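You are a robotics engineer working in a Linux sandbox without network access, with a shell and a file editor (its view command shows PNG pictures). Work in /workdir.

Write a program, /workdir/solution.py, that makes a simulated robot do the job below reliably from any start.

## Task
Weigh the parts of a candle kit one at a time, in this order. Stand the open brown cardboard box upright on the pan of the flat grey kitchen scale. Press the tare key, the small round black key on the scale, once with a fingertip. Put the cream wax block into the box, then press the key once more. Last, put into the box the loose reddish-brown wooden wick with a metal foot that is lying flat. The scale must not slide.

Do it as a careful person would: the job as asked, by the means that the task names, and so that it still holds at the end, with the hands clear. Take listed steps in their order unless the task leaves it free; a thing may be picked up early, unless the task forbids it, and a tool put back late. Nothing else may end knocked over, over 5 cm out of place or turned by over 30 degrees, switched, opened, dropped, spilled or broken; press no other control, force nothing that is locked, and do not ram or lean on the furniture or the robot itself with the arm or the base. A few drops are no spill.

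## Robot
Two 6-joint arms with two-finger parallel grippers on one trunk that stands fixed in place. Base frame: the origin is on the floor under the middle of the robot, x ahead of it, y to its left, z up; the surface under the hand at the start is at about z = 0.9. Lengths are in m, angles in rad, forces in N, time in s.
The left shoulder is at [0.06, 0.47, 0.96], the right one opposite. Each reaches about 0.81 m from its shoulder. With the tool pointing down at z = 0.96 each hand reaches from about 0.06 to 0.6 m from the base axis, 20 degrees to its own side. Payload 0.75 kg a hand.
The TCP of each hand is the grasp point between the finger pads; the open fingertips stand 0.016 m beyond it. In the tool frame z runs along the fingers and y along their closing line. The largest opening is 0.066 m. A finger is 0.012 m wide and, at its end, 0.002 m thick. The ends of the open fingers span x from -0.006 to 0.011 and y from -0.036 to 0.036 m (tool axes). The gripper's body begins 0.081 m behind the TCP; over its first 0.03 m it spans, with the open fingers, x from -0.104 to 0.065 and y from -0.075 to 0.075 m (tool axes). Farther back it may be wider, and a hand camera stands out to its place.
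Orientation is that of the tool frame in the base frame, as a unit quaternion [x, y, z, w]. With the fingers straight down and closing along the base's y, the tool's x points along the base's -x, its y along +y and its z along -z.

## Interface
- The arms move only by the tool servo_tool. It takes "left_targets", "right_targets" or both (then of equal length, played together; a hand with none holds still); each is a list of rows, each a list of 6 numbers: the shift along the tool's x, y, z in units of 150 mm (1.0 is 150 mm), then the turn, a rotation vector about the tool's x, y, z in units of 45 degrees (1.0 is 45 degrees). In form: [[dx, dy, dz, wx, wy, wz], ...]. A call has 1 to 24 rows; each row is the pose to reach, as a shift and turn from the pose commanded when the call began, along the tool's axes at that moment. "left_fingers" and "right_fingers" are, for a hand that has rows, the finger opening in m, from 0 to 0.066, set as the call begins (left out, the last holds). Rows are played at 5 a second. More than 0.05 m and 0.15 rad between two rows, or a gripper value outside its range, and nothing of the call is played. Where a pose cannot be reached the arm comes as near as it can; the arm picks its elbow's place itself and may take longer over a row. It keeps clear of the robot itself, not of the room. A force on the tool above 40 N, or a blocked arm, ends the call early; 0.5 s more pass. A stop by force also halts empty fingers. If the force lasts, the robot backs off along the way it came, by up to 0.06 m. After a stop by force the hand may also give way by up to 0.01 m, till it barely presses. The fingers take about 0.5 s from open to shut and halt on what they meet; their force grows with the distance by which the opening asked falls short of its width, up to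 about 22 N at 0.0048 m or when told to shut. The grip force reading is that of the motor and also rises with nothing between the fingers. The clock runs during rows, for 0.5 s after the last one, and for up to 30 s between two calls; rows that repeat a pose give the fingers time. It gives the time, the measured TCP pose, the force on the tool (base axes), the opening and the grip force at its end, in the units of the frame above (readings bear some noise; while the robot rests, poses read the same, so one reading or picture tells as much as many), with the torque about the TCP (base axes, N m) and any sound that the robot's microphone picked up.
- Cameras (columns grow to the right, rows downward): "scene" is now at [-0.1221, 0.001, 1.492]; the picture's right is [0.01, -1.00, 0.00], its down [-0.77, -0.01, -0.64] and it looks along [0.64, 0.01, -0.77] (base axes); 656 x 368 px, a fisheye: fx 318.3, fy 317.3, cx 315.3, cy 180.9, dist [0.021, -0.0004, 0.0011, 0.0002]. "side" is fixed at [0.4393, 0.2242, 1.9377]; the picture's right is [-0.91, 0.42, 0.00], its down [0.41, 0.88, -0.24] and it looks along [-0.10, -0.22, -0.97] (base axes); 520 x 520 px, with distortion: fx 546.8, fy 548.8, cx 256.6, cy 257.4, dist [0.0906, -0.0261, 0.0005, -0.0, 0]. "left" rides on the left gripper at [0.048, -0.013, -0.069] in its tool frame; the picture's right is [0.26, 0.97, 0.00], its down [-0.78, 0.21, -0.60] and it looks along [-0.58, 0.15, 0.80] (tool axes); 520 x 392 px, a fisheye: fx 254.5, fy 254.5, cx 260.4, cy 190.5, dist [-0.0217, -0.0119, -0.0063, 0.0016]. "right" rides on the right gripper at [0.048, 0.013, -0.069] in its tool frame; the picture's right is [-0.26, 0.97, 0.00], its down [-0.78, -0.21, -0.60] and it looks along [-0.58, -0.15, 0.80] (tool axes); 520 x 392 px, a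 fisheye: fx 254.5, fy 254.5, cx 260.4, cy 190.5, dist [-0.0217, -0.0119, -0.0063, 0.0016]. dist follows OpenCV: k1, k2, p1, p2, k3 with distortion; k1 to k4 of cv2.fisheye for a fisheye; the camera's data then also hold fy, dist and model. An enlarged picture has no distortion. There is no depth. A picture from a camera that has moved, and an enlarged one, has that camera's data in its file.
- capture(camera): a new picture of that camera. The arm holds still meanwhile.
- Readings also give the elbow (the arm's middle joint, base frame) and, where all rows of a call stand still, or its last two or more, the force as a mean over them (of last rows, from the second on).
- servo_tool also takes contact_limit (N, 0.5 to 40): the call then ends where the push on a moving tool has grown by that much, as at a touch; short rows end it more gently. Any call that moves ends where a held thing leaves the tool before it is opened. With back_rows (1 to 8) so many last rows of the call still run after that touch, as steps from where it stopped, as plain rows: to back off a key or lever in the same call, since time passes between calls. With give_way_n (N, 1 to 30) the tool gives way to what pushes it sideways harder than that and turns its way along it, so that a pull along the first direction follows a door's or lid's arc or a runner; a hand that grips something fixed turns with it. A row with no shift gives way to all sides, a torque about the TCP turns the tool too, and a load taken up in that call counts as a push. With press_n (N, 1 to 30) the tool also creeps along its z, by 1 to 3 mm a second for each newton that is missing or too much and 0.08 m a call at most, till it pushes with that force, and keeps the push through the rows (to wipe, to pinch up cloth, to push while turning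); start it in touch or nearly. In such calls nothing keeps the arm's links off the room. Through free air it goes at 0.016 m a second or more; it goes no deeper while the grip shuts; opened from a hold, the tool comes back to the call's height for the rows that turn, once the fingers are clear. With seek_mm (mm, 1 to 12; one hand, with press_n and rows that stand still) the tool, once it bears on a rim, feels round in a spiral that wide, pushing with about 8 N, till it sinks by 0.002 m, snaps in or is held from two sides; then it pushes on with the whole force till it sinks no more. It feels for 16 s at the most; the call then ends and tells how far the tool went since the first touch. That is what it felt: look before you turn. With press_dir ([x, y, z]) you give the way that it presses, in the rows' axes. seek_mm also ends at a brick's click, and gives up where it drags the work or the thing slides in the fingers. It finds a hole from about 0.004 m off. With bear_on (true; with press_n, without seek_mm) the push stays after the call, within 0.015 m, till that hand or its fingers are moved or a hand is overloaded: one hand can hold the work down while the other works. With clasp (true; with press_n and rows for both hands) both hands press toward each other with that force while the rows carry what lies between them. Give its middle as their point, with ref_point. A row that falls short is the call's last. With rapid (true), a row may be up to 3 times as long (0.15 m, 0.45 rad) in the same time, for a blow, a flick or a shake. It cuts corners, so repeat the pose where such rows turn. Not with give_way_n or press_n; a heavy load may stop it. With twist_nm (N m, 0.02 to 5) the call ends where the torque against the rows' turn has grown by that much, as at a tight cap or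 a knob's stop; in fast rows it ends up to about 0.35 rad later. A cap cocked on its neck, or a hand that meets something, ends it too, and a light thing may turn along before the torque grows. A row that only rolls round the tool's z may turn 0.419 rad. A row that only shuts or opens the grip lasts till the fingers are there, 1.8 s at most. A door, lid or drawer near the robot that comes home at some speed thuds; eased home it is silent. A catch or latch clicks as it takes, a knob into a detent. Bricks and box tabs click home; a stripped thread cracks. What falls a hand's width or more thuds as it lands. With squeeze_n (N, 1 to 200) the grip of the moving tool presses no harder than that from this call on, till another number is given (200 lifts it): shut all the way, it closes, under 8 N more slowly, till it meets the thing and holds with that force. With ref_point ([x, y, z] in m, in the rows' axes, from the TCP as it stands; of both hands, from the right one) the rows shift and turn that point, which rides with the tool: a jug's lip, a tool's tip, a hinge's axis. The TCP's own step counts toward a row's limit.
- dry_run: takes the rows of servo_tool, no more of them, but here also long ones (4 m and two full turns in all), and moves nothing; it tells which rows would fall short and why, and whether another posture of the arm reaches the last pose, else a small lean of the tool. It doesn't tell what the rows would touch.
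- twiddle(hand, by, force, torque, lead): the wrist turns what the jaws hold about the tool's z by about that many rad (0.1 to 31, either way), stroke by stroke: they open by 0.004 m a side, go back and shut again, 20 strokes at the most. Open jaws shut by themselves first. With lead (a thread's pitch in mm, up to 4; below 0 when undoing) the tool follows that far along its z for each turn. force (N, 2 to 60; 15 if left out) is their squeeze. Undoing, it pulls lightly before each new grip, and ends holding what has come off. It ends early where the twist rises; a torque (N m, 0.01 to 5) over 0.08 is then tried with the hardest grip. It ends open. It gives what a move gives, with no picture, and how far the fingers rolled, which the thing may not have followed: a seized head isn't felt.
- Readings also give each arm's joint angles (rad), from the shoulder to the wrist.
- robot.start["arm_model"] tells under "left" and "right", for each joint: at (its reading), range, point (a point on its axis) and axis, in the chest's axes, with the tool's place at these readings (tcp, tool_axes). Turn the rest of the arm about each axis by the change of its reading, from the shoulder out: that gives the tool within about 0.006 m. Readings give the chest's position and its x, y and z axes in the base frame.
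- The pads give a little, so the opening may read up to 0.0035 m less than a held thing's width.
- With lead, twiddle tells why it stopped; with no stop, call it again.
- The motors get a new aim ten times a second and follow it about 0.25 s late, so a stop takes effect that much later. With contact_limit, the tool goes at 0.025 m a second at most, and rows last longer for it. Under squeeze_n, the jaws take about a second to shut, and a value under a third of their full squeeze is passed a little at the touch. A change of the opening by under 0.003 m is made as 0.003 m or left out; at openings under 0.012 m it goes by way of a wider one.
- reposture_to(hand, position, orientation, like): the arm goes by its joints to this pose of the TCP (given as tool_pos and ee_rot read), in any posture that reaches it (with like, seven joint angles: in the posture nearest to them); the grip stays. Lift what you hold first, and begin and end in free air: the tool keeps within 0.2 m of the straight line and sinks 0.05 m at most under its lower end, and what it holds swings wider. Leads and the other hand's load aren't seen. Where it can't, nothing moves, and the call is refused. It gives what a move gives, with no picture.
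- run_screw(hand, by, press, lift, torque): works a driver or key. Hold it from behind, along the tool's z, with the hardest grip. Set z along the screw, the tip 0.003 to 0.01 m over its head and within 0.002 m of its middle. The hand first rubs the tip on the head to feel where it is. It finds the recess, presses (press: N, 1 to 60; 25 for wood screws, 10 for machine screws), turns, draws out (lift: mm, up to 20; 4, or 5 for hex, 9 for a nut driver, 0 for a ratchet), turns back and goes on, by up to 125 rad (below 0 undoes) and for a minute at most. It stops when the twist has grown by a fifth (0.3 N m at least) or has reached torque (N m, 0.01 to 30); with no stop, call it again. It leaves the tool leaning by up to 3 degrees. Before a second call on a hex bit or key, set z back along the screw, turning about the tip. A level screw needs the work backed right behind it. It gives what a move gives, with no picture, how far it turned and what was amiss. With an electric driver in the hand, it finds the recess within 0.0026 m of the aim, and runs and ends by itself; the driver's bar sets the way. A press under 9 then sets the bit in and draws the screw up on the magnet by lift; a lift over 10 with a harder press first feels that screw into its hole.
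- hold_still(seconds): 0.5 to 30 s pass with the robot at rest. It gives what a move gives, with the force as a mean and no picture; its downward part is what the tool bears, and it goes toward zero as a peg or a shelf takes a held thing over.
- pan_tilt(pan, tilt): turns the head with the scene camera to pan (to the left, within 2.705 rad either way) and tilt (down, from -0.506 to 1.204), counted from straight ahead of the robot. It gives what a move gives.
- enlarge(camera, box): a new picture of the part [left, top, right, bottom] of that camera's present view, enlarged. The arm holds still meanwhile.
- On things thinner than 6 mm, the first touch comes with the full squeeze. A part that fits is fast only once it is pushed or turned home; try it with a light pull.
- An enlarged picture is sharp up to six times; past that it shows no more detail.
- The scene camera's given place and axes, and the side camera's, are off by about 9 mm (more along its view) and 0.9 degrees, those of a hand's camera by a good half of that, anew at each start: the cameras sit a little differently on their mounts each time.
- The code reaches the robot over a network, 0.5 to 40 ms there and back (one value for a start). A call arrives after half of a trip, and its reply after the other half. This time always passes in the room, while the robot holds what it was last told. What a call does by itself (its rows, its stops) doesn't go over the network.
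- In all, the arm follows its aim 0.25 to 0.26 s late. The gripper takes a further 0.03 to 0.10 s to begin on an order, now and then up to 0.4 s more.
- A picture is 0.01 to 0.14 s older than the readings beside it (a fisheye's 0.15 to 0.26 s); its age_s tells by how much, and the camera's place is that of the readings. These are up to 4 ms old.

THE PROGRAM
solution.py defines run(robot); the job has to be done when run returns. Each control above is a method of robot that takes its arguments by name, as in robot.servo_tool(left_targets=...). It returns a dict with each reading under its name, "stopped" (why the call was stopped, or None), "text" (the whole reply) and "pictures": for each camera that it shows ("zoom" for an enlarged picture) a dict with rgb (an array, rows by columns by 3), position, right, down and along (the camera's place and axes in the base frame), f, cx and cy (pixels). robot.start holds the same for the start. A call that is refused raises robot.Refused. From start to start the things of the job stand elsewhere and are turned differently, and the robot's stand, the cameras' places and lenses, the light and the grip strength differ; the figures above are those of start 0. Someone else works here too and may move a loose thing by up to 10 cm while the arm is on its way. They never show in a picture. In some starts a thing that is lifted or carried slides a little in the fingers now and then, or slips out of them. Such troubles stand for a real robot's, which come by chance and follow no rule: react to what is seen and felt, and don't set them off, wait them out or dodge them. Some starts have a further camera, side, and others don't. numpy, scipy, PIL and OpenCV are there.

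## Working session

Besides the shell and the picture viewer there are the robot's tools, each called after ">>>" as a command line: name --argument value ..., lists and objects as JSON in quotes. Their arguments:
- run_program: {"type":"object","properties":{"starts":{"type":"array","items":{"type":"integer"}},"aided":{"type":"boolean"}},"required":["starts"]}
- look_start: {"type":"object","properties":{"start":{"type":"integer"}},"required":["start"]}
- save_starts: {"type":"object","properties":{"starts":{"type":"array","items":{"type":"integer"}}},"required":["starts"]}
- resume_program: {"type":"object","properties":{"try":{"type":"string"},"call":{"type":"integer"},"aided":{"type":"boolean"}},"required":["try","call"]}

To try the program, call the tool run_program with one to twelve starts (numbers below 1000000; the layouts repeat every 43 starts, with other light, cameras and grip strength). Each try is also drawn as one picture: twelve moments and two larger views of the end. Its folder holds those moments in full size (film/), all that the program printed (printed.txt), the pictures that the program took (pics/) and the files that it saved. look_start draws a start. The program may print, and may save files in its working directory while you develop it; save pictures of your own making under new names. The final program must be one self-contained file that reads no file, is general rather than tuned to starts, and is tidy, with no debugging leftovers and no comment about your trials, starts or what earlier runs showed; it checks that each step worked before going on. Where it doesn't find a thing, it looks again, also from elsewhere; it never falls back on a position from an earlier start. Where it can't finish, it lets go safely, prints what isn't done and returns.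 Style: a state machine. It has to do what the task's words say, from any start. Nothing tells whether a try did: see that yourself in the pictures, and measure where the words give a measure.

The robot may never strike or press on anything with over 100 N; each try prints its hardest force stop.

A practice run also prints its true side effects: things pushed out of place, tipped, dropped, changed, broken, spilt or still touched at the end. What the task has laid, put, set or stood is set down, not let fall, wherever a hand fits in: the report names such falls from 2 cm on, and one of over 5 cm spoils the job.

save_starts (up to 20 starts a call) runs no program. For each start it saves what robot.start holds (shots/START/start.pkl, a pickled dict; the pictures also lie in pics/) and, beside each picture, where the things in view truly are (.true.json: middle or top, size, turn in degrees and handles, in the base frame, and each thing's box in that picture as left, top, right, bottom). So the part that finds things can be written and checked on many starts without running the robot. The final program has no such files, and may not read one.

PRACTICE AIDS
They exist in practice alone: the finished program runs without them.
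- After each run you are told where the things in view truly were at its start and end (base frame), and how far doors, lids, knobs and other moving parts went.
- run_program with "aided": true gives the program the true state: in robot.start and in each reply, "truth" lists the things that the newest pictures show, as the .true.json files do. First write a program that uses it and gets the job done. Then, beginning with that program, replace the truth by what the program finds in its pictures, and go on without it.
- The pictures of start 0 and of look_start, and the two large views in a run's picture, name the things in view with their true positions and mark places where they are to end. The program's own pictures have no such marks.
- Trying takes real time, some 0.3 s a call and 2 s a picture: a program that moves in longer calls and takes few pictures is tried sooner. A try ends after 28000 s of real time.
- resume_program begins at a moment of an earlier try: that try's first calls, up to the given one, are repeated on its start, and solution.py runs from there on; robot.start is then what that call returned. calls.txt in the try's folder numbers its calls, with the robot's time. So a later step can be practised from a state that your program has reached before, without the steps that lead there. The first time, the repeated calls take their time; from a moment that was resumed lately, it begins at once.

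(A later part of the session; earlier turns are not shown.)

>>> run_program --starts '[125,133,134,135,137,138]' --aided true

```text
start 125: the program ran to its end; ended at 324 s after 138 calls; force stops 0; side effects: none; picture: runs/027_start125/film.png
truly, at the start (base frame, m): open gift box middle [0.403, 0.277, 0.945], turned -80.0 degrees; kitchen scale pan top [0.464, 0.057, 0.918], turned 84.0 degrees; kitchen scale tare button middle [0.573, 0.101, 0.919], slid to -0.0 (shut 0.0, open 0.002); wax block middle [0.465, -0.177, 0.914], turned 90.0 degrees; spare wooden wick middle [0.444, -0.1, 0.904], turned -90.0 degrees; kitchen scale middle [0.482, 0.055, 0.909], turned 84.0 degrees; thank-you card middle [0.555, -0.375, 0.9], turned -96.0 degrees; small flat lid mould middle [0.623, -0.53, 0.905], turned -90.0 degrees; ink pad middle [0.549, -0.245, 0.907], turned -90.0 degrees; mould drawer middle [0.453, -0.36, 0.775], slid to 0.0 (shut 0.0, open 0.36); wax tap middle [0.67, 0.408, 1.118], turned to 0.0 degrees (shut 0.0, open 90.0); wick drawer middle [0.453, 0.22, 0.775], slid to 0.0 (shut 0.0, open 0.36); flat pot lid middle [0.618, -0.645, 0.903], turned -90.0 degrees; small candle middle [0.688, -0.453, 0.933], turned 10.0 degrees
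truly, at the end (base frame, m): open gift box middle [0.464, 0.054, 0.963], turned -95.0 degrees; kitchen scale pan top [0.464, 0.057, 0.918], turned 84.0 degrees; kitchen scale tare button middle [0.573, 0.101, 0.919], slid to -0.0 (shut 0.0, open 0.002); wax block middle [0.466, 0.054, 0.936], turned 172.0 degrees; spare wooden wick middle [0.422, -0.187, 0.904], turned -118.0 degrees; kitchen scale middle [0.482, 0.055, 0.909], turned 84.0 degrees; wax tap middle [0.67, 0.408, 1.118], turned to 0.0 degrees (shut 0.0, open 90.0)
truly, parts that move: kitchen scale tare button slides from 0 (shut) to 2 (open) mm: -0 at the start, -0 to -0 on the way, -0 at the end; mould drawer slides from 0 (shut) to 360 (open) mm: 0 at the start, 0 to 0 on the way, 0 at the end; wax tap turns from 0 (shut) to 90 (open) degrees: 0 at the start, 0 to 0 on the way, 0 at the end; wick drawer slides from 0 (shut) to 360 (open) mm: 0 at the start, 0 to 0 on the way, 0 at the end; melter heat dial turns from 0 (shut) to 180 (open) degrees: 0 at the start, 0 to 0 on the way, 0 at the end; melter switch turns from 0 (shut) to 50 (open) degrees: -0 at the start, -0 to -0 on the way, -0 at the end; ink pad lid turns from 0 (shut) to 180 (open) degrees: 180 at the start, 180 to 180 on the way, 180 at the end; fragrance pump slides from 0 (shut) to 13 (open) mm: -0 at the start, -0 to -0 on the way, -0 at the end
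Done: stand the box on the pan
Setback in CARRY: emulated slip
Setback in CARRY: the wax is not in the hand
Setback in CARRY: emulated slip
Setback in CARRY: the wax is not in the hand
Done: put the wax into the box

start 133: the program ran to its end; ended at 462 s after 205 calls; force stops 0; side effects: spare wick is still touched; wax block was dropped, not set down; picture: runs/027_start133/film.png
truly, at the start (base frame, m): open gift box middle [0.383, 0.226, 0.945], turned 123.0 degrees; kitchen scale pan top [0.494, 0.026, 0.918], turned -96.0 degrees; kitchen scale tare button middle [0.385, -0.018, 0.919], slid to -0.0 (shut 0.0, open 0.002); wax block middle [0.61, -0.181, 0.914], turned -123.0 degrees; spare wooden wick middle [0.444, -0.15, 0.904], turned -90.0 degrees; kitchen scale middle [0.476, 0.028, 0.909], turned -96.0 degrees; thank-you card middle [0.555, -0.425, 0.9], turned -96.0 degrees; ink pad middle [0.549, -0.295, 0.907], turned -90.0 degrees; mould drawer middle [0.453, -0.41, 0.775], slid to 0.0 (shut 0.0, open 0.36); small flat lid mould middle [0.623, -0.58, 0.905], turned -90.0 degrees; ink pad lid middle [0.622, -0.295, 0.903], turned to 180.0 degrees (shut 0.0, open 180.0); small candle middle [0.688, -0.503, 0.933], turned 10.0 degrees
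truly, at the end (base frame, m): open gift box middle [0.495, 0.027, 0.963], turned 174.0 degrees; kitchen scale pan top [0.494, 0.026, 0.918], turned -96.0 degrees; kitchen scale tare button middle [0.385, -0.018, 0.919], slid to -0.0 (shut 0.0, open 0.002); wax block middle [0.503, 0.044, 0.936], turned -103.0 degrees; spare wooden wick middle [0.1, 0.01, 0.837], turned 86.0 degrees; kitchen scale middle [0.476, 0.028, 0.909], turned -96.0 degrees; thank-you card middle [0.555, -0.425, 0.9], turned -96.0 degrees; wax tap middle [0.67, 0.358, 1.118], turned to 0.0 degrees (shut 0.0, open 90.0)
truly, parts that move: kitchen scale tare button slides from 0 (shut) to 2 (open) mm: -0 at the start, -0 to -0 on the way, -0 at the end; mould drawer slides from 0 (shut) to 360 (open) mm: 0 at the start, 0 to 0 on the way, 0 at the end; ink pad lid turns from 0 (shut) to 180 (open) degrees: 180 at the start, 180 to 180 on the way, 180 at the end; wax tap turns from 0 (shut) to 90 (open) degrees: 0 at the start, 0 to 0 on the way, 0 at the end; melter heat dial turns from 0 (shut) to 180 (open) degrees: 0 at the start, 0 to 0 on the way, 0 at the end; melter switch turns from 0 (shut) to 50 (open) degrees: -0 at the start, -0 to -0 on the way, -0 at the end; wick drawer slides from 0 (shut) to 360 (open) mm: 0 at the start, 0 to 0 on the way, 0 at the end; fragrance pump slides from 0 (shut) to 13 (open) mm: -0 at the start, -0 to -0 on the way, -0 at the end
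Done: stand the box on the pan
Setback in CARRY: emulated slip
Setback in CARRY: the wax is not in the hand
Setback in CARRY: the box is not seen on the pan, so the wax is put aside
Done: stand the box on the pan
Setback in CARRY: emulated slip
Setback in CARRY: the wax is not in the hand
Done: put the wax into the box

start 134: the program ran to its end; ended at 326 s after 132 calls; force stops 0; side effects: none; picture: runs/027_start134/film.png
truly, at the start (base frame, m): open gift box middle [0.516, 0.192, 0.945], turned -100.0 degrees; kitchen scale pan top [0.508, 0.02, 0.918], turned -90.0 degrees; kitchen scale tare button middle [0.404, -0.035, 0.919], slid to -0.0 (shut 0.0, open 0.002); wax block middle [0.44, -0.233, 0.914], turned -125.0 degrees; spare wooden wick middle [0.444, -0.15, 0.904], turned -90.0 degrees; kitchen scale middle [0.49, 0.02, 0.909], turned -90.0 degrees; ink pad middle [0.549, -0.295, 0.907], turned -90.0 degrees; wick drawer middle [0.453, 0.17, 0.775], slid to 0.0 (shut 0.0, open 0.36)
truly, at the end (base frame, m): open gift box middle [0.51, 0.022, 0.963], turned -90.0 degrees; kitchen scale pan top [0.508, 0.02, 0.918], turned -90.0 degrees; kitchen scale tare button middle [0.404, -0.035, 0.919], slid to -0.0 (shut 0.0, open 0.002); wax block middle [0.521, 0.029, 0.947], turned 2.0 degrees; spare wooden wick middle [0.44, -0.159, 0.904], turned -95.0 degrees; kitchen scale middle [0.49, 0.02, 0.909], turned -90.0 degrees; thank-you card middle [0.555, -0.425, 0.9], turned -96.0 degrees
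truly, parts that move: kitchen scale tare button slides from 0 (shut) to 2 (open) mm: -0 at the start, -0 to -0 on the way, -0 at the end; wick drawer slides from 0 (shut) to 360 (open) mm: 0 at the start, 0 to 0 on the way, 0 at the end; wax tap turns from 0 (shut) to 90 (open) degrees: 0 at the start, 0 to 0 on the way, 0 at the end; melter heat dial turns from 0 (shut) to 180 (open) degrees: 0 at the start, 0 to 0 on the way, 0 at the end; melter switch turns from 0 (shut) to 50 (open) degrees: -0 at the start, -0 to -0 on the way, -0 at the end; fragrance pump slides from 0 (shut) to 13 (open) mm: -0 at the start, -0 to -0 on the way, -0 at the end; ink pad lid turns from 0 (shut) to 180 (open) degrees: 180 at the start, 180 to 180 on the way, 180 at the end; mould drawer slides from 0 (shut) to 360 (open) mm: 0 at the start, 0 to 0 on the way, 0 at the end
Done: stand the box on the pan
Setback in CARRY: emulated slip
Setback in CARRY: the wax is not in the hand
Setback in CARRY: emulated slip
Setback in CARRY: the wax is not in the hand
Done: put the wax into the box

start 135: the program ran to its end; ended at 264 s after 136 calls; force stops 0; side effects: none; picture: runs/027_start135/film.png
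truly, at the start (base frame, m): open gift box middle [0.347, 0.111, 0.945], turned 97.0 degrees; kitchen scale pan top [0.38, -0.094, 0.918], turned 105.0 degrees; kitchen scale tare button middle [0.465, -0.013, 0.919], slid to -0.0 (shut 0.0, open 0.002); wax block middle [0.566, -0.274, 0.914], turned -87.0 degrees; spare wooden wick middle [0.444, -0.3, 0.904], turned -90.0 degrees; kitchen scale middle [0.397, -0.089, 0.909], turned 105.0 degrees
truly, at the end (base frame, m): open gift box middle [0.379, -0.094, 0.963], turned 16.0 degrees; kitchen scale pan top [0.38, -0.094, 0.918], turned 105.0 degrees; kitchen scale tare button middle [0.465, -0.013, 0.919], slid to -0.0 (shut 0.0, open 0.002); wax block middle [0.381, -0.094, 0.936], turned -164.0 degrees; spare wooden wick middle [0.437, -0.327, 0.904], turned -105.0 degrees; kitchen scale middle [0.397, -0.089, 0.909], turned 105.0 degrees; ink pad middle [0.549, -0.445, 0.907], turned -90.0 degrees; thank-you card middle [0.555, -0.575, 0.9], turned -96.0 degrees
truly, parts that move: kitchen scale tare button slides from 0 (shut) to 2 (open) mm: -0 at the start, -0 to -0 on the way, -0 at the end; wick drawer slides from 0 (shut) to 360 (open) mm: 0 at the start, 0 to 0 on the way, 0 at the end; wax tap turns from 0 (shut) to 90 (open) degrees: 0 at the start, 0 to 0 on the way, 0 at the end; melter heat dial turns from 0 (shut) to 180 (open) degrees: 0 at the start, 0 to 0 on the way, 0 at the end; melter switch turns from 0 (shut) to 50 (open) degrees: -0 at the start, -0 to -0 on the way, -0 at the end; ink pad lid turns from 0 (shut) to 180 (open) degrees: 180 at the start, 180 to 180 on the way, 180 at the end; small spray bottle trigger turns from 0 (shut) to 20 (open) degrees: -0 at the start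, -0 to -0 on the way, -0 at the end; mould drawer slides from 0 (shut) to 360 (open) mm: 0 at the start, 0 to 0 on the way, 0 at the end
Done: stand the box on the pan
Setback in CARRY: emulated slip
Setback in CARRY: the wax is not in the hand
Setback in CARRY: emulated slip
Setback in CARRY: the wax is not in the hand
Done: put the wax into the box

start 137: the program ran to its end; ended at 607 s after 239 calls; force stops 0; side effects: none; picture: runs/027_start137/film.png
truly, at the start (base frame, m): open gift box middle [0.49, 0.19, 0.945], turned 175.0 degrees; kitchen scale pan top [0.573, -0.005, 0.918], turned -91.0 degrees; kitchen scale tare button middle [0.468, -0.059, 0.919], slid to -0.0 (shut 0.0, open 0.002); wax block middle [0.63, -0.153, 0.914], turned -24.0 degrees; spare wooden wick middle [0.494, -0.15, 0.904], turned -90.0 degrees; kitchen scale middle [0.555, -0.005, 0.909], turned -91.0 degrees
truly, at the end (base frame, m): open gift box middle [0.579, -0.004, 0.963], turned 178.0 degrees; kitchen scale pan top [0.573, -0.005, 0.918], turned -91.0 degrees; kitchen scale tare button middle [0.468, -0.059, 0.919], slid to -0.0 (shut 0.0, open 0.002); wax block middle [0.599, -0.023, 0.936], turned 180.0 degrees; spare wooden wick middle [0.494, -0.15, 0.904], turned -90.0 degrees; kitchen scale middle [0.555, -0.005, 0.909], turned -91.0 degrees
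truly, parts that move: kitchen scale tare button slides from 0 (shut) to 2 (open) mm: -0 at the start, -0 to -0 on the way, -0 at the end; wax tap turns from 0 (shut) to 90 (open) degrees: 0 at the start, 0 to 0 on the way, 0 at the end; wick drawer slides from 0 (shut) to 360 (open) mm: 0 at the start, 0 to 0 on the way, 0 at the end; melter heat dial turns from 0 (shut) to 180 (open) degrees: 0 at the start, 0 to 0 on the way, 0 at the end; ink pad lid turns from 0 (shut) to 180 (open) degrees: 180 at the start, 180 to 180 on the way, 180 at the end; fragrance pump slides from 0 (shut) to 13 (open) mm: -0 at the start, -0 to -0 on the way, -0 at the end; melter switch turns from 0 (shut) to 50 (open) degrees: -0 at the start, -0 to -0 on the way, -0 at the end; small spray bottle trigger turns from 0 (shut) to 20 (open) degrees: -0 at the start, -0 to -0 on the way, -0 at the end
Done: stand the box on the pan
Setback in CARRY: emulated slip
Setback in CARRY: the wax is not in the hand
Setback in CARRY: emulated slip
Setback in CARRY: the wax is not in the hand
Setback in GRASP: the left arm was stopped (stopped in row 11 (left hand): the held thing left the tool; the commanded pose is now the measured one)
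Setback in CARRY: the wax is not in the hand
Done: put the wax into the box

start 138: the program ran to its end; ended at 288 s after 143 calls; force stops 0; side effects: none; picture: runs/027_start138/film.png
truly, at the start (base frame, m): open gift box middle [0.505, 0.265, 0.945], turned 159.0 degrees; kitchen scale pan top [0.415, 0.013, 0.918], turned 80.0 degrees; kitchen scale tare button middle [0.527, 0.05, 0.919], slid to -0.0 (shut 0.0, open 0.002); wax block middle [0.634, -0.17, 0.914], turned -166.0 degrees; spare wooden wick middle [0.494, -0.2, 0.904], turned -90.0 degrees; kitchen scale middle [0.433, 0.01, 0.909], turned 80.0 degrees; thank-you card middle [0.605, -0.475, 0.9], turned -96.0 degrees; ink pad middle [0.599, -0.345, 0.907], turned -90.0 degrees; mould drawer middle [0.503, -0.46, 0.775], slid to 0.0 (shut 0.0, open 0.36)
truly, at the end (base frame, m): open gift box middle [0.415, 0.012, 0.963], turned 81.0 degrees; kitchen scale pan top [0.415, 0.013, 0.918], turned 80.0 degrees; kitchen scale tare button middle [0.527, 0.05, 0.919], slid to -0.0 (shut 0.0, open 0.002); wax block middle [0.416, 0.013, 0.936], turned -99.0 degrees; spare wooden wick middle [0.494, -0.201, 0.904], turned -90.0 degrees; kitchen scale middle [0.433, 0.01, 0.909], turned 80.0 degrees
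truly, parts that move: kitchen scale tare button slides from 0 (shut) to 2 (open) mm: -0 at the start, -0 to -0 on the way, -0 at the end; mould drawer slides from 0 (shut) to 360 (open) mm: 0 at the start, 0 to 0 on the way, 0 at the end; wax tap turns from 0 (shut) to 90 (open) degrees: 0 at the start, 0 to 0 on the way, 0 at the end; melter heat dial turns from 0 (shut) to 180 (open) degrees: 0 at the start, 0 to 0 on the way, 0 at the end; melter switch turns from 0 (shut) to 50 (open) degrees: -0 at the start, -0 to -0 on the way, -0 at the end; wick drawer slides from 0 (shut) to 360 (open) mm: 0 at the start, 0 to 0 on the way, 0 at the end; ink pad lid turns from 0 (shut) to 180 (open) degrees: 180 at the start, 180 to 180 on the way, 180 at the end; small spray bottle trigger turns from 0 (shut) to 20 (open) degrees: -0 at the start, -0 to -0 on the way, -0 at the end
Done: stand the box on the pan
Setback in CARRY: emulated slip
Setback in CARRY: the wax is not in the hand
Setback in CARRY: emulated slip
Setback in CARRY: the wax is not in the hand
Done: put the wax into the box
```

```bash
cd /workdir; python3 tmp/ss.py runs/027_*
```

```text
027_start125 
   L105 SLIP wax waxt16 sparet93 S fs0.65 Pr6.9 w0.0501 
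   L155 SLIP wax waxt0 S fs1.0 Pl6.1 w0.0512 FINISH []
027_start133 
   L107 SLIP wax box[6,16,0]t0 waxt180 sparet93 S fs0.99 Pr6.5 w0.0493 fs0.99 [L156 the box is not seen on the pan, so th] Pl0.4 w0.0019 Pr4.9 w0.0493 box[-6,-15,0]t0 
   L281 SLIP wax S fs0.99 Pr7.3 w0.0494 FINISH []
027_start134 
   L104 SLIP wax waxt177 sparet93 S fs1.0 Pr9.3 w0.0502 
   L149 SLIP wax waxt90 S fs0.85 Pr4.6 w0.0277 FINISH []
027_start135 
   L105 SLIP wax waxt0 S fs0.68 Pr1.0 w0.0492 
   L149 SLIP wax waxt180 sparet93 S fs1.0 Pr1.6 w0.049 FINISH []Traceback (most recent call last):
  File "/workdir/tmp/ss.py", line 9, in <module>
    m=re.match(r'  MOVED \d+ (.*?) (\[.*\]) tilt (\d+)',l); v=[float(x) for x in m[2][1:-1].split()]
                                                                                 ~^^^
TypeError: 'NoneType' object is not subscriptable
```

```bash
cd /workdir && cat build.sh && wc -l dev/*.py && ls runs | tail -20
```

```text
#!/bin/bash
# ./build.sh -> dev build (with trace.txt) ; ./build.sh final -> clean solution.py
cd /workdir
if [ "$1" = final ]; then cat dev/p[1-9]_*.py | grep -v '# DEBUG' > solution.py; else cat dev/p[1-9]_*.py dev/debug.py > solution.py; fi
python3 -m py_compile solution.py && rm -rf __pycache__ && wc -l solution.py
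    43 dev/base0.py
    39 dev/base1.py
    86 dev/debug.py
   226 dev/p1_geometry.py
   215 dev/p2_vision.py
   285 dev/p3_map.py
   347 dev/p4_planner.py
   108 dev/p5_arm.py
   133 dev/p6_eyes.py
   391 dev/p7_job.py
    27 dev/vis0.py
    37 dev/vis1.py
    26 dev/x_data.py
    23 dev/x_drag.py
    39 dev/x_drv.py
    22 dev/x_ik.py
    26 dev/x_rail.py
    19 dev/x_resume.py
    25 dev/x_slip.py
  2117 total
025_start115
025_start116
025_start117
025_start118
025_start119
025_start120
025_start122
025_start124
026_start125
026_start129
026_start130
026_start131
026_start132
026_start133
027_start125
027_start133
027_start134
027_start135
027_start137
027_start138
```

```bash
cd /workdir && cat dev/p7_job.py
```

```text
# ---------------------------------------------------------------- the job

class State(Enum):
    SURVEY = auto()
    NEXT_STEP = auto()
    SEARCH = auto()
    APPROACH = auto()
    GRASP = auto()
    CARRY = auto()
    SET_DOWN = auto()
    CHECK_PLACE = auto()
    AIM_AT_KEY = auto()
    PRESS_KEY = auto()
    RECOVER = auto()
    FINISH = auto()
    GIVE_UP = auto()
    END = auto()


class Job:
    """The state machine. Each state is the method of its name, which returns the next state or raises a Setback."""
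    STEPS = [("box", "stand the box on the pan"), ("key", "tare the box"), ("wax", "put the wax into the box"),
             ("key", "tare the wax"), ("wick", "put the wick into the box")]
    LOOKOUTS = [(0.45, -0.25), (0.45, 0.0), (0.45, 0.25), (0.45, -0.5)]
    FAST, SLOW, MOST_VISITS = 0.035, 0.008, 8

    def __init__(self, robot):
        self.robot = robot
        self.arms = {side: Arm(robot, side) for side in ("left", "right")}
        self.map = Map(self.arms)
        self.steps, self.doubts, self.visits = list(self.STEPS), [], Counter()
        self.eyes = self.clutter = None
        self.arm = self.arms["right"]
        self.plan = None        # the plan being carried out
        self.pickup = None      # the plan by which the held thing was taken
        self.stroke = None      # the stroke that the hand is in, while it is among things

    def run(self):
        state = State.SURVEY
        while state is not State.END:
            self.visits[state, len(self.steps)] += state is not State.NEXT_STEP
            if self.visits[state, len(self.steps)] > self.MOST_VISITS:
                state = State.GIVE_UP
            trace("==", state.name, self.steps[:1] and self.name)  # DEBUG
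            try:
                state = getattr(self, state.name.lower())()
            except Exception as setback:
                print(f"Setback in {state.name}: {setback}")
                trace("SETBACK", setback, "" if isinstance(setback, Setback) else __import__("traceback").format_exc())  # DEBUG
                state = State.END if state is State.GIVE_UP else State.RECOVER

    # -- what is known

    @property
    def name(self):
        """The thing that the present step is about."""
        return self.steps[0][0]

    def held(self):
        return next((name for name in self.map.anchors if self.map.holders[name]), None)

    def fits_grip(self, name):
        return -0.005 < self.arm.opening - self.map.shapes[name].width < 0.005

    def box_on_pan(self):
        foot = apply(inv(self.map.pose("scale")) @ self.map.pose("box"), corners([BOX_SIDE, BOX_SIDE, 0])) - PAN_MIDDLE
        trace("  box on pan", (PAN_SIZE / 2 - np.abs(foot[:, :2]).max(0)) * 1000, np.abs(foot[:, 2]).max() * 1000)  # DEBUG
        return (np.abs(foot) < [*(PAN_SIZE / 2 + 0.004), 0.006]).all()

    def step_done(self):
        print(f"Done: {self.steps.pop(0)[1]}")
        for arm in self.arms.values():
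            arm.clicked, arm.shunned = False, []
        return State.NEXT_STEP

    def redo_box(self):
        """Takes up the first step again. What lies in the box goes with it, off the map."""
        for name in {"wax", "wick"} - {name for name, _ in self.steps}:
            self.map.forget(name)
        self.steps.insert(0, self.STEPS[0])
        return State.NEXT_STEP

    # -- planning

    def planner(self, arm=None):
        return Planner(self.map, self.clutter, arm or self.arm)

    def best(self, make):
        """The cheaper of the two arms' plans."""
        plans = sorted((make(self.planner(arm)) for arm in self.arms.values()), key=lambda plan: plan.cost)
        plans = [plan.improved(self.planner(plan.arm)) for plan in plans if plan.cost < 1.5 * plans[0].cost + 1]
        return min(plans, key=lambda plan: plan.cost)

    def choose_move(self, name):
        """One grip for the whole way or, where that is too hard, a move to a place that allows a better grip."""
        plan = self.best(lambda planner: planner.plan_move(name))
        if plan.cost > HARD:
            onward = self.best(lambda planner: planner.plan_onward(name))
            trace("  direct", describe(plan), "onward", round(onward.cost, 1))  # DEBUG
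            if onward.cost + 4 < plan.cost:
                relay = self.best(lambda planner: planner.plan_move(name, onward))
                plan = relay if max(onward.cost, relay.cost) + 3 < plan.cost else plan
        return plan

    def begin(self, plan):
        """Takes up a plan, with the other arm out of the way."""
        trace("  plan", describe(plan))  # DEBUG
        if plan.cost > IMPOSSIBLE:
            raise Setback(f"there is no safe way to {self.steps[0][1]}")
        if plan.arm is not self.arm:
            self.park(self.arm)
        self.plan, self.arm = plan, plan.arm

    def refine(self):
        self.plan = self.plan.refined(self.planner())
        trace("  refined", describe(self.plan))  # DEBUG
        if self.plan.cost > IMPOSSIBLE:
            raise Setback(f"the planned way to {self.steps[0][1]} is no longer safe")
        return self.plan

    # -- moving

    def travel(self, pose, back=0.0):
        """Takes the tool round the things to a pose, or to a place so far behind it."""
        name, planner = self.held(), self.planner()
        load = apply(self.map.anchored(name), self.map.shapes[name].points) if name else np.zeros((0, 3))
        goal = planner.raised(pose @ shift(z=-back), 0.0) if back else self.map.angles_for(self.arm.side, pose)
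        self.arm.follow(planner.route(goal, load), self.FAST)

    def glide(self, pose, pace=SLOW, relax=True):
        """Takes the tool to a pose in a straight line. Returns the shift by which it misses it."""
        start = self.map.tool(self.arm.side)
        change = difference(pose, start)
        line = nudged(start, np.linspace(0, 1, 2 + int(norm(change[:3]) / 0.012))[1:, None] * change)
        self.arm.follow(self.map.angles_for(self.arm.side, line), pace, relax)
        trace("  glide", round(norm(change[:3]) * 1000), "miss", (self.map.tool(self.arm.side) - pose)[:3, 3] * 1000, self.arm.reply[self.arm.side + "_wrist_force"])  # DEBUG
        return (self.map.tool(self.arm.side) - pose)[:3, 3]

    def enter(self, stroke, *shares):
        """Goes along a stroke from stop to stop, for as long as nothing is in the way."""
        self.stroke = stroke
        for share in shares:
            miss = self.glide(stroke.at(share))
            if norm(miss) > (0.003 if share == 0 else 0.008):
                miss = self.glide(stroke.at(share))
            overshoot = over(-miss @ unit(stroke.out))
            if norm(miss + overshoot * unit(stroke.out)) > 0.013:
                raise Setback(f"something is in the way of the {self.arm.side} hand")

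    def withdraw(self):
        if self.stroke:
            self.glide(self.stroke.at(1))
        self.stroke = None

    def park(self, arm):
        """Takes an empty hand up and aside, out of the head's sight of the bench."""
        angles = arm.chain.inverse(shift(0.25, math.copysign(0.5, arm.chain.shoulder[1]), 1.2) @ DOWN)
        if norm(angles - arm.angles) > 0.1:
            arm.follow(self.planner(arm).route(angles, np.zeros((0, 3))) if self.clutter else [angles], self.FAST)

    def look_down(self, spot):
        """A hand camera's picture from above a spot on the bench."""
        self.begin(self.best(lambda planner: planner.plan_look(np.array([*spot, TABLE + 0.03]))))
        self.travel(self.plan.look)
        view = self.eyes.capture(self.arm.side)
        self.eyes.register(view)
        return view

    # -- checking

    def check_guide(self, name):
        if name not in self.eyes.guides:
            raise Setback(f"the {self.arm.side} hand's camera does not make out the {name}")

    def check_held(self):
        """Makes sure that the thing is in the hand, and that what it is bound for has stayed in its place."""
        name, goal = self.name, "scale" if self.name == "box" else "box"
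        nearly_shut, before = self.arm.opening < 0.006, self.map.pose(goal)
        if name == "wick" and nearly_shut:
            self.map.shapes[name] = SHAPES[name][1]     # it may have flipped and be held by its faces
        seen = self.eyes.track_held(self.arm, name)
        trace("  held", seen, self.arm.opening)  # DEBUG
        if not self.fits_grip(name) or (nearly_shut and not seen):
            self.map.forget(name)
            raise Setback(f"the {name} is not in the hand")
        goal_seen = goal in self.eyes.guides or self.eyes.watch(goal)
        trace("  goal", goal_seen)  # DEBUG
        if goal == "box" and not self.pickup.onward and not (self.box_on_pan() and (goal_seen or self.arm.shunned)):
            self.pickup.onward = self.pickup
            raise Setback(f"the box is not seen on the pan, so the {name} is put aside")
        if norm((self.map.pose(goal) - before)[:3, 3]) > 0.01:
            raise Setback(f"the {goal} has been moved")

    # -- states

    def survey(self):
        for arm in self.arms.values():
            self.park(arm)
        self.eyes = Eyes(self.robot, self.map)
        view = self.eyes.bench_view()
        for name in SHAPES:
            self.eyes.find(name, view)
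        self.clutter = Clutter(view, self.map.camera(view), self.map.things().values())
        return State.NEXT_STEP

    def missing(self):
        """The first of the things that the present step needs and the map lacks."""
        return next((name for name in ("scale", "box", self.name) if name in SHAPES and name not in self.map.anchors), None)

    def next_step(self):
        if not self.steps:
            return State.FINISH
        if self.missing():
            return State.SEARCH
        if self.name != "box" and not self.box_on_pan():
            return self.redo_box()
        if self.name == "box" and self.box_on_pan():
            return self.step_done()
        return State.AIM_AT_KEY if self.name == "key" else State.APPROACH

    def search(self):
        """Looks for a thing from the head, then from the hands: into the box and all over the bench."""
        name, eyes, tool = self.missing(), self.eyes, self.map.tool(self.arm.side)
        self.arm.follow([self.planner().raised(tool, over(TABLE + 0.16 - tool[2, 3]))], self.FAST)
        self.park(self.arm)

        def views():
            yield eyes.bench_view()
            if name in ("wax", "wick"):
                yield self.look_down(self.map.pose("box")[:2, 3])
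            for spot in self.LOOKOUTS:
                yield eyes.bench_view(spot, (0.45, 0.45))
            for spot in self.LOOKOUTS:
                yield self.look_down(spot)

        for view in views():
            if name in ("wax", "wick") and view.camera != "scene" and eyes.in_box(view, name):
                eyes.find(name, view)
                return self.step_done()
            if eyes.find(name, view) or (name != "scale" and eyes.find(name, view, askew=True)):
                if name in ("wax", "wick") and self.clutter.lookup(self.clutter.heights, self.map.pose(name)[:3, 3]):
                    self.map.loosen(name, eyes.ASKEW)
                return State.NEXT_STEP
        raise Setback(f"the {name} is nowhere to be seen")

    def approach(self):
        self.begin(self.choose_move(self.name))
        self.travel(self.plan.take.at(1), 0.07)
        self.arm.grip(self.planner().take_opening(self.name))
        if self.eyes.track(self.arm, self.name) > 0.02:
            return State.APPROACH
        self.check_guide(self.name)
        return State.GRASP

    def grasp(self):
        name, arm = self.name, self.arm
        self.travel(self.refine().take.at(1))
        if self.eyes.track(arm, name) > 0.015:
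            return State.APPROACH
        self.check_guide(name)
        self.enter(self.refine().take, 1, 0.55, 0.2, 0)
        arm.grip(0.0)
        trace("  width", arm.opening, arm.reply[arm.side + "_gripper_force"])  # DEBUG
        if not self.fits_grip(name):
            arm.grip(self.planner().take_opening(name))
            self.map.forget(name)
            raise Setback(f"the fingers missed the {name}")
        self.pickup = self.plan
        in_hand = Thing(self.map.shapes[name], inv(self.map.tool(arm.side)) @ self.map.pose(name))
        self.map.place(name, in_hand, sigmas(2, 3), arm.side)
        self.withdraw()
        return State.CARRY

    def carry(self):
        self.check_held()
        self.begin(self.planner().plan_put(self.name, self.pickup.onward))
        self.travel(self.plan.put.at(1), 0.012)
        self.check_held()
        return State.SET_DOWN

    def set_down(self):
        name = self.name
        self.enter(self.refine().put, 1, 0.75)
        self.check_held()
        self.enter(self.refine().put, 0.5, 0.27, 0.1, 0)
        self.eyes.capture(self.arm.side)  # DEBUG
        self.arm.let_go(self.planner().release_opening(name))
        play = 0.3 if name == "box" or self.pickup.onward else 2.0
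        self.map.place(name, Thing(self.map.shapes[name], self.plan.rest), sigmas([6, 6, play], [play, play, 8]))
        self.withdraw()
        return State.CHECK_PLACE

    def check_place(self):
        name, eyes = self.name, self.eyes
        if name == "box" or self.pickup.onward:
            eyes.track(self.arm, name)
            return State.NEXT_STEP
        self.map.loosen("box", sigmas([1.5, 1.5, 0], [0, 0, 1]))
        views = [eyes.close_up("box"), eyes.capture(self.arm.side)]
        self.map.observe(views[0], "box")
        self.map.observe(views[0], name)
        eyes.register(views[1])
        if not any([eyes.in_box(view, name) for view in views]) or eyes.display_zero("scene"):
            self.map.forget(name)
            raise Setback(f"the {name} is not seen in the box")
        return self.step_done()

    def aim_at_key(self):
        self.begin(self.best(Planner.plan_press))
        self.travel(self.plan.press.at(1), 0.06)
        if self.eyes.track(self.arm, "box") > 0.008:
            return State.NEXT_STEP
        self.arm.grip(0.0)
        self.travel(self.refine().press.at(1))
        if self.eyes.track(self.arm, "box") > 0.008:
            return State.NEXT_STEP
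        self.enter(self.refine().press, 0.25)
        self.eyes.register(self.eyes.capture(self.arm.side), "scale")
        self.check_guide("scale" if len(self.arm.shunned) < 2 else "box")
        self.eyes.display_zero(self.arm.side)  # DEBUG
        return State.PRESS_KEY

    def press_key(self):
        arm = self.arm
        if norm(self.glide(self.refine().press.pose)[:2]) > 0.003:
            self.glide(self.plan.press.pose)
        if not arm.clicked:
            pressed = moved(self.plan.contact, np.arange(0.003, 0.0151, 0.002)[:, None] * [0, 0, -1])
            self.glide(pressed[0], relax=False)
            arm.push(self.map.angles_for(arm.side, pressed))
        trace("  pushed", arm.clicked, (self.map.tool(arm.side) - self.plan.contact)[:3, 3] * 1000, arm.reply[arm.side + "_wrist_force"], arm.opening)  # DEBUG
        self.eyes.capture(arm.side)  # DEBUG
        self.glide(self.stroke.at(0), self.FAST)
        self.enter(self.stroke, 0.25)
        zero = self.eyes.display_zero(arm.side)
        self.withdraw()
        if zero is None:
            self.park(arm)
            zero = self.eyes.display_zero("scene")
        if not (arm.clicked or zero):
            raise Setback("the key did not answer")
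        if zero is False:
            self.doubts.append(f"{self.steps[0][1]}: the key clicked, but the display does not read 0")
        return self.step_done()

    def recover(self):
        """Backs out of the things, then goes on with what the hand holds or looks afresh."""
        if not self.clutter:
            return State.SURVEY
        self.arm.shunned.append(self.map.tool(self.arm.side))
        self.withdraw()
        if self.held():
            return State.CARRY
        self.map.distrust(self.arm.side)
        if self.steps and self.name == "key" and self.arm.clicked:
            return self.step_done()
        return State.NEXT_STEP

    def finish(self):
        self.park(self.arm)
        if not self.eyes.watch("box"):
            self.doubts.append("the box is not seen on the pan at the end")
        elif not self.box_on_pan():
            return self.redo_box()
        for doubt in self.doubts:
            print(f"In doubt: {doubt}")
        return State.END

    def give_up(self):
        """Puts what the hand holds back where it was taken, clears the bench and tells what is left."""
        name = self.held()
        if name:
            with suppress(Setback, self.robot.Refused):
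                self.withdraw()
                self.travel(self.pickup.take.at(1))
                self.enter(self.pickup.take, 0)
            with suppress(Setback, self.robot.Refused):
                self.arm.grip(self.planner().take_opening(name))
        with suppress(Setback, self.robot.Refused):
            self.withdraw()
            self.park(self.arm)
        for _, words in self.steps:
            print(f"Not done: {words}")
        return State.END


def run(robot):
    robot = spy(robot)  # DEBUG
    Job(robot).run()
```

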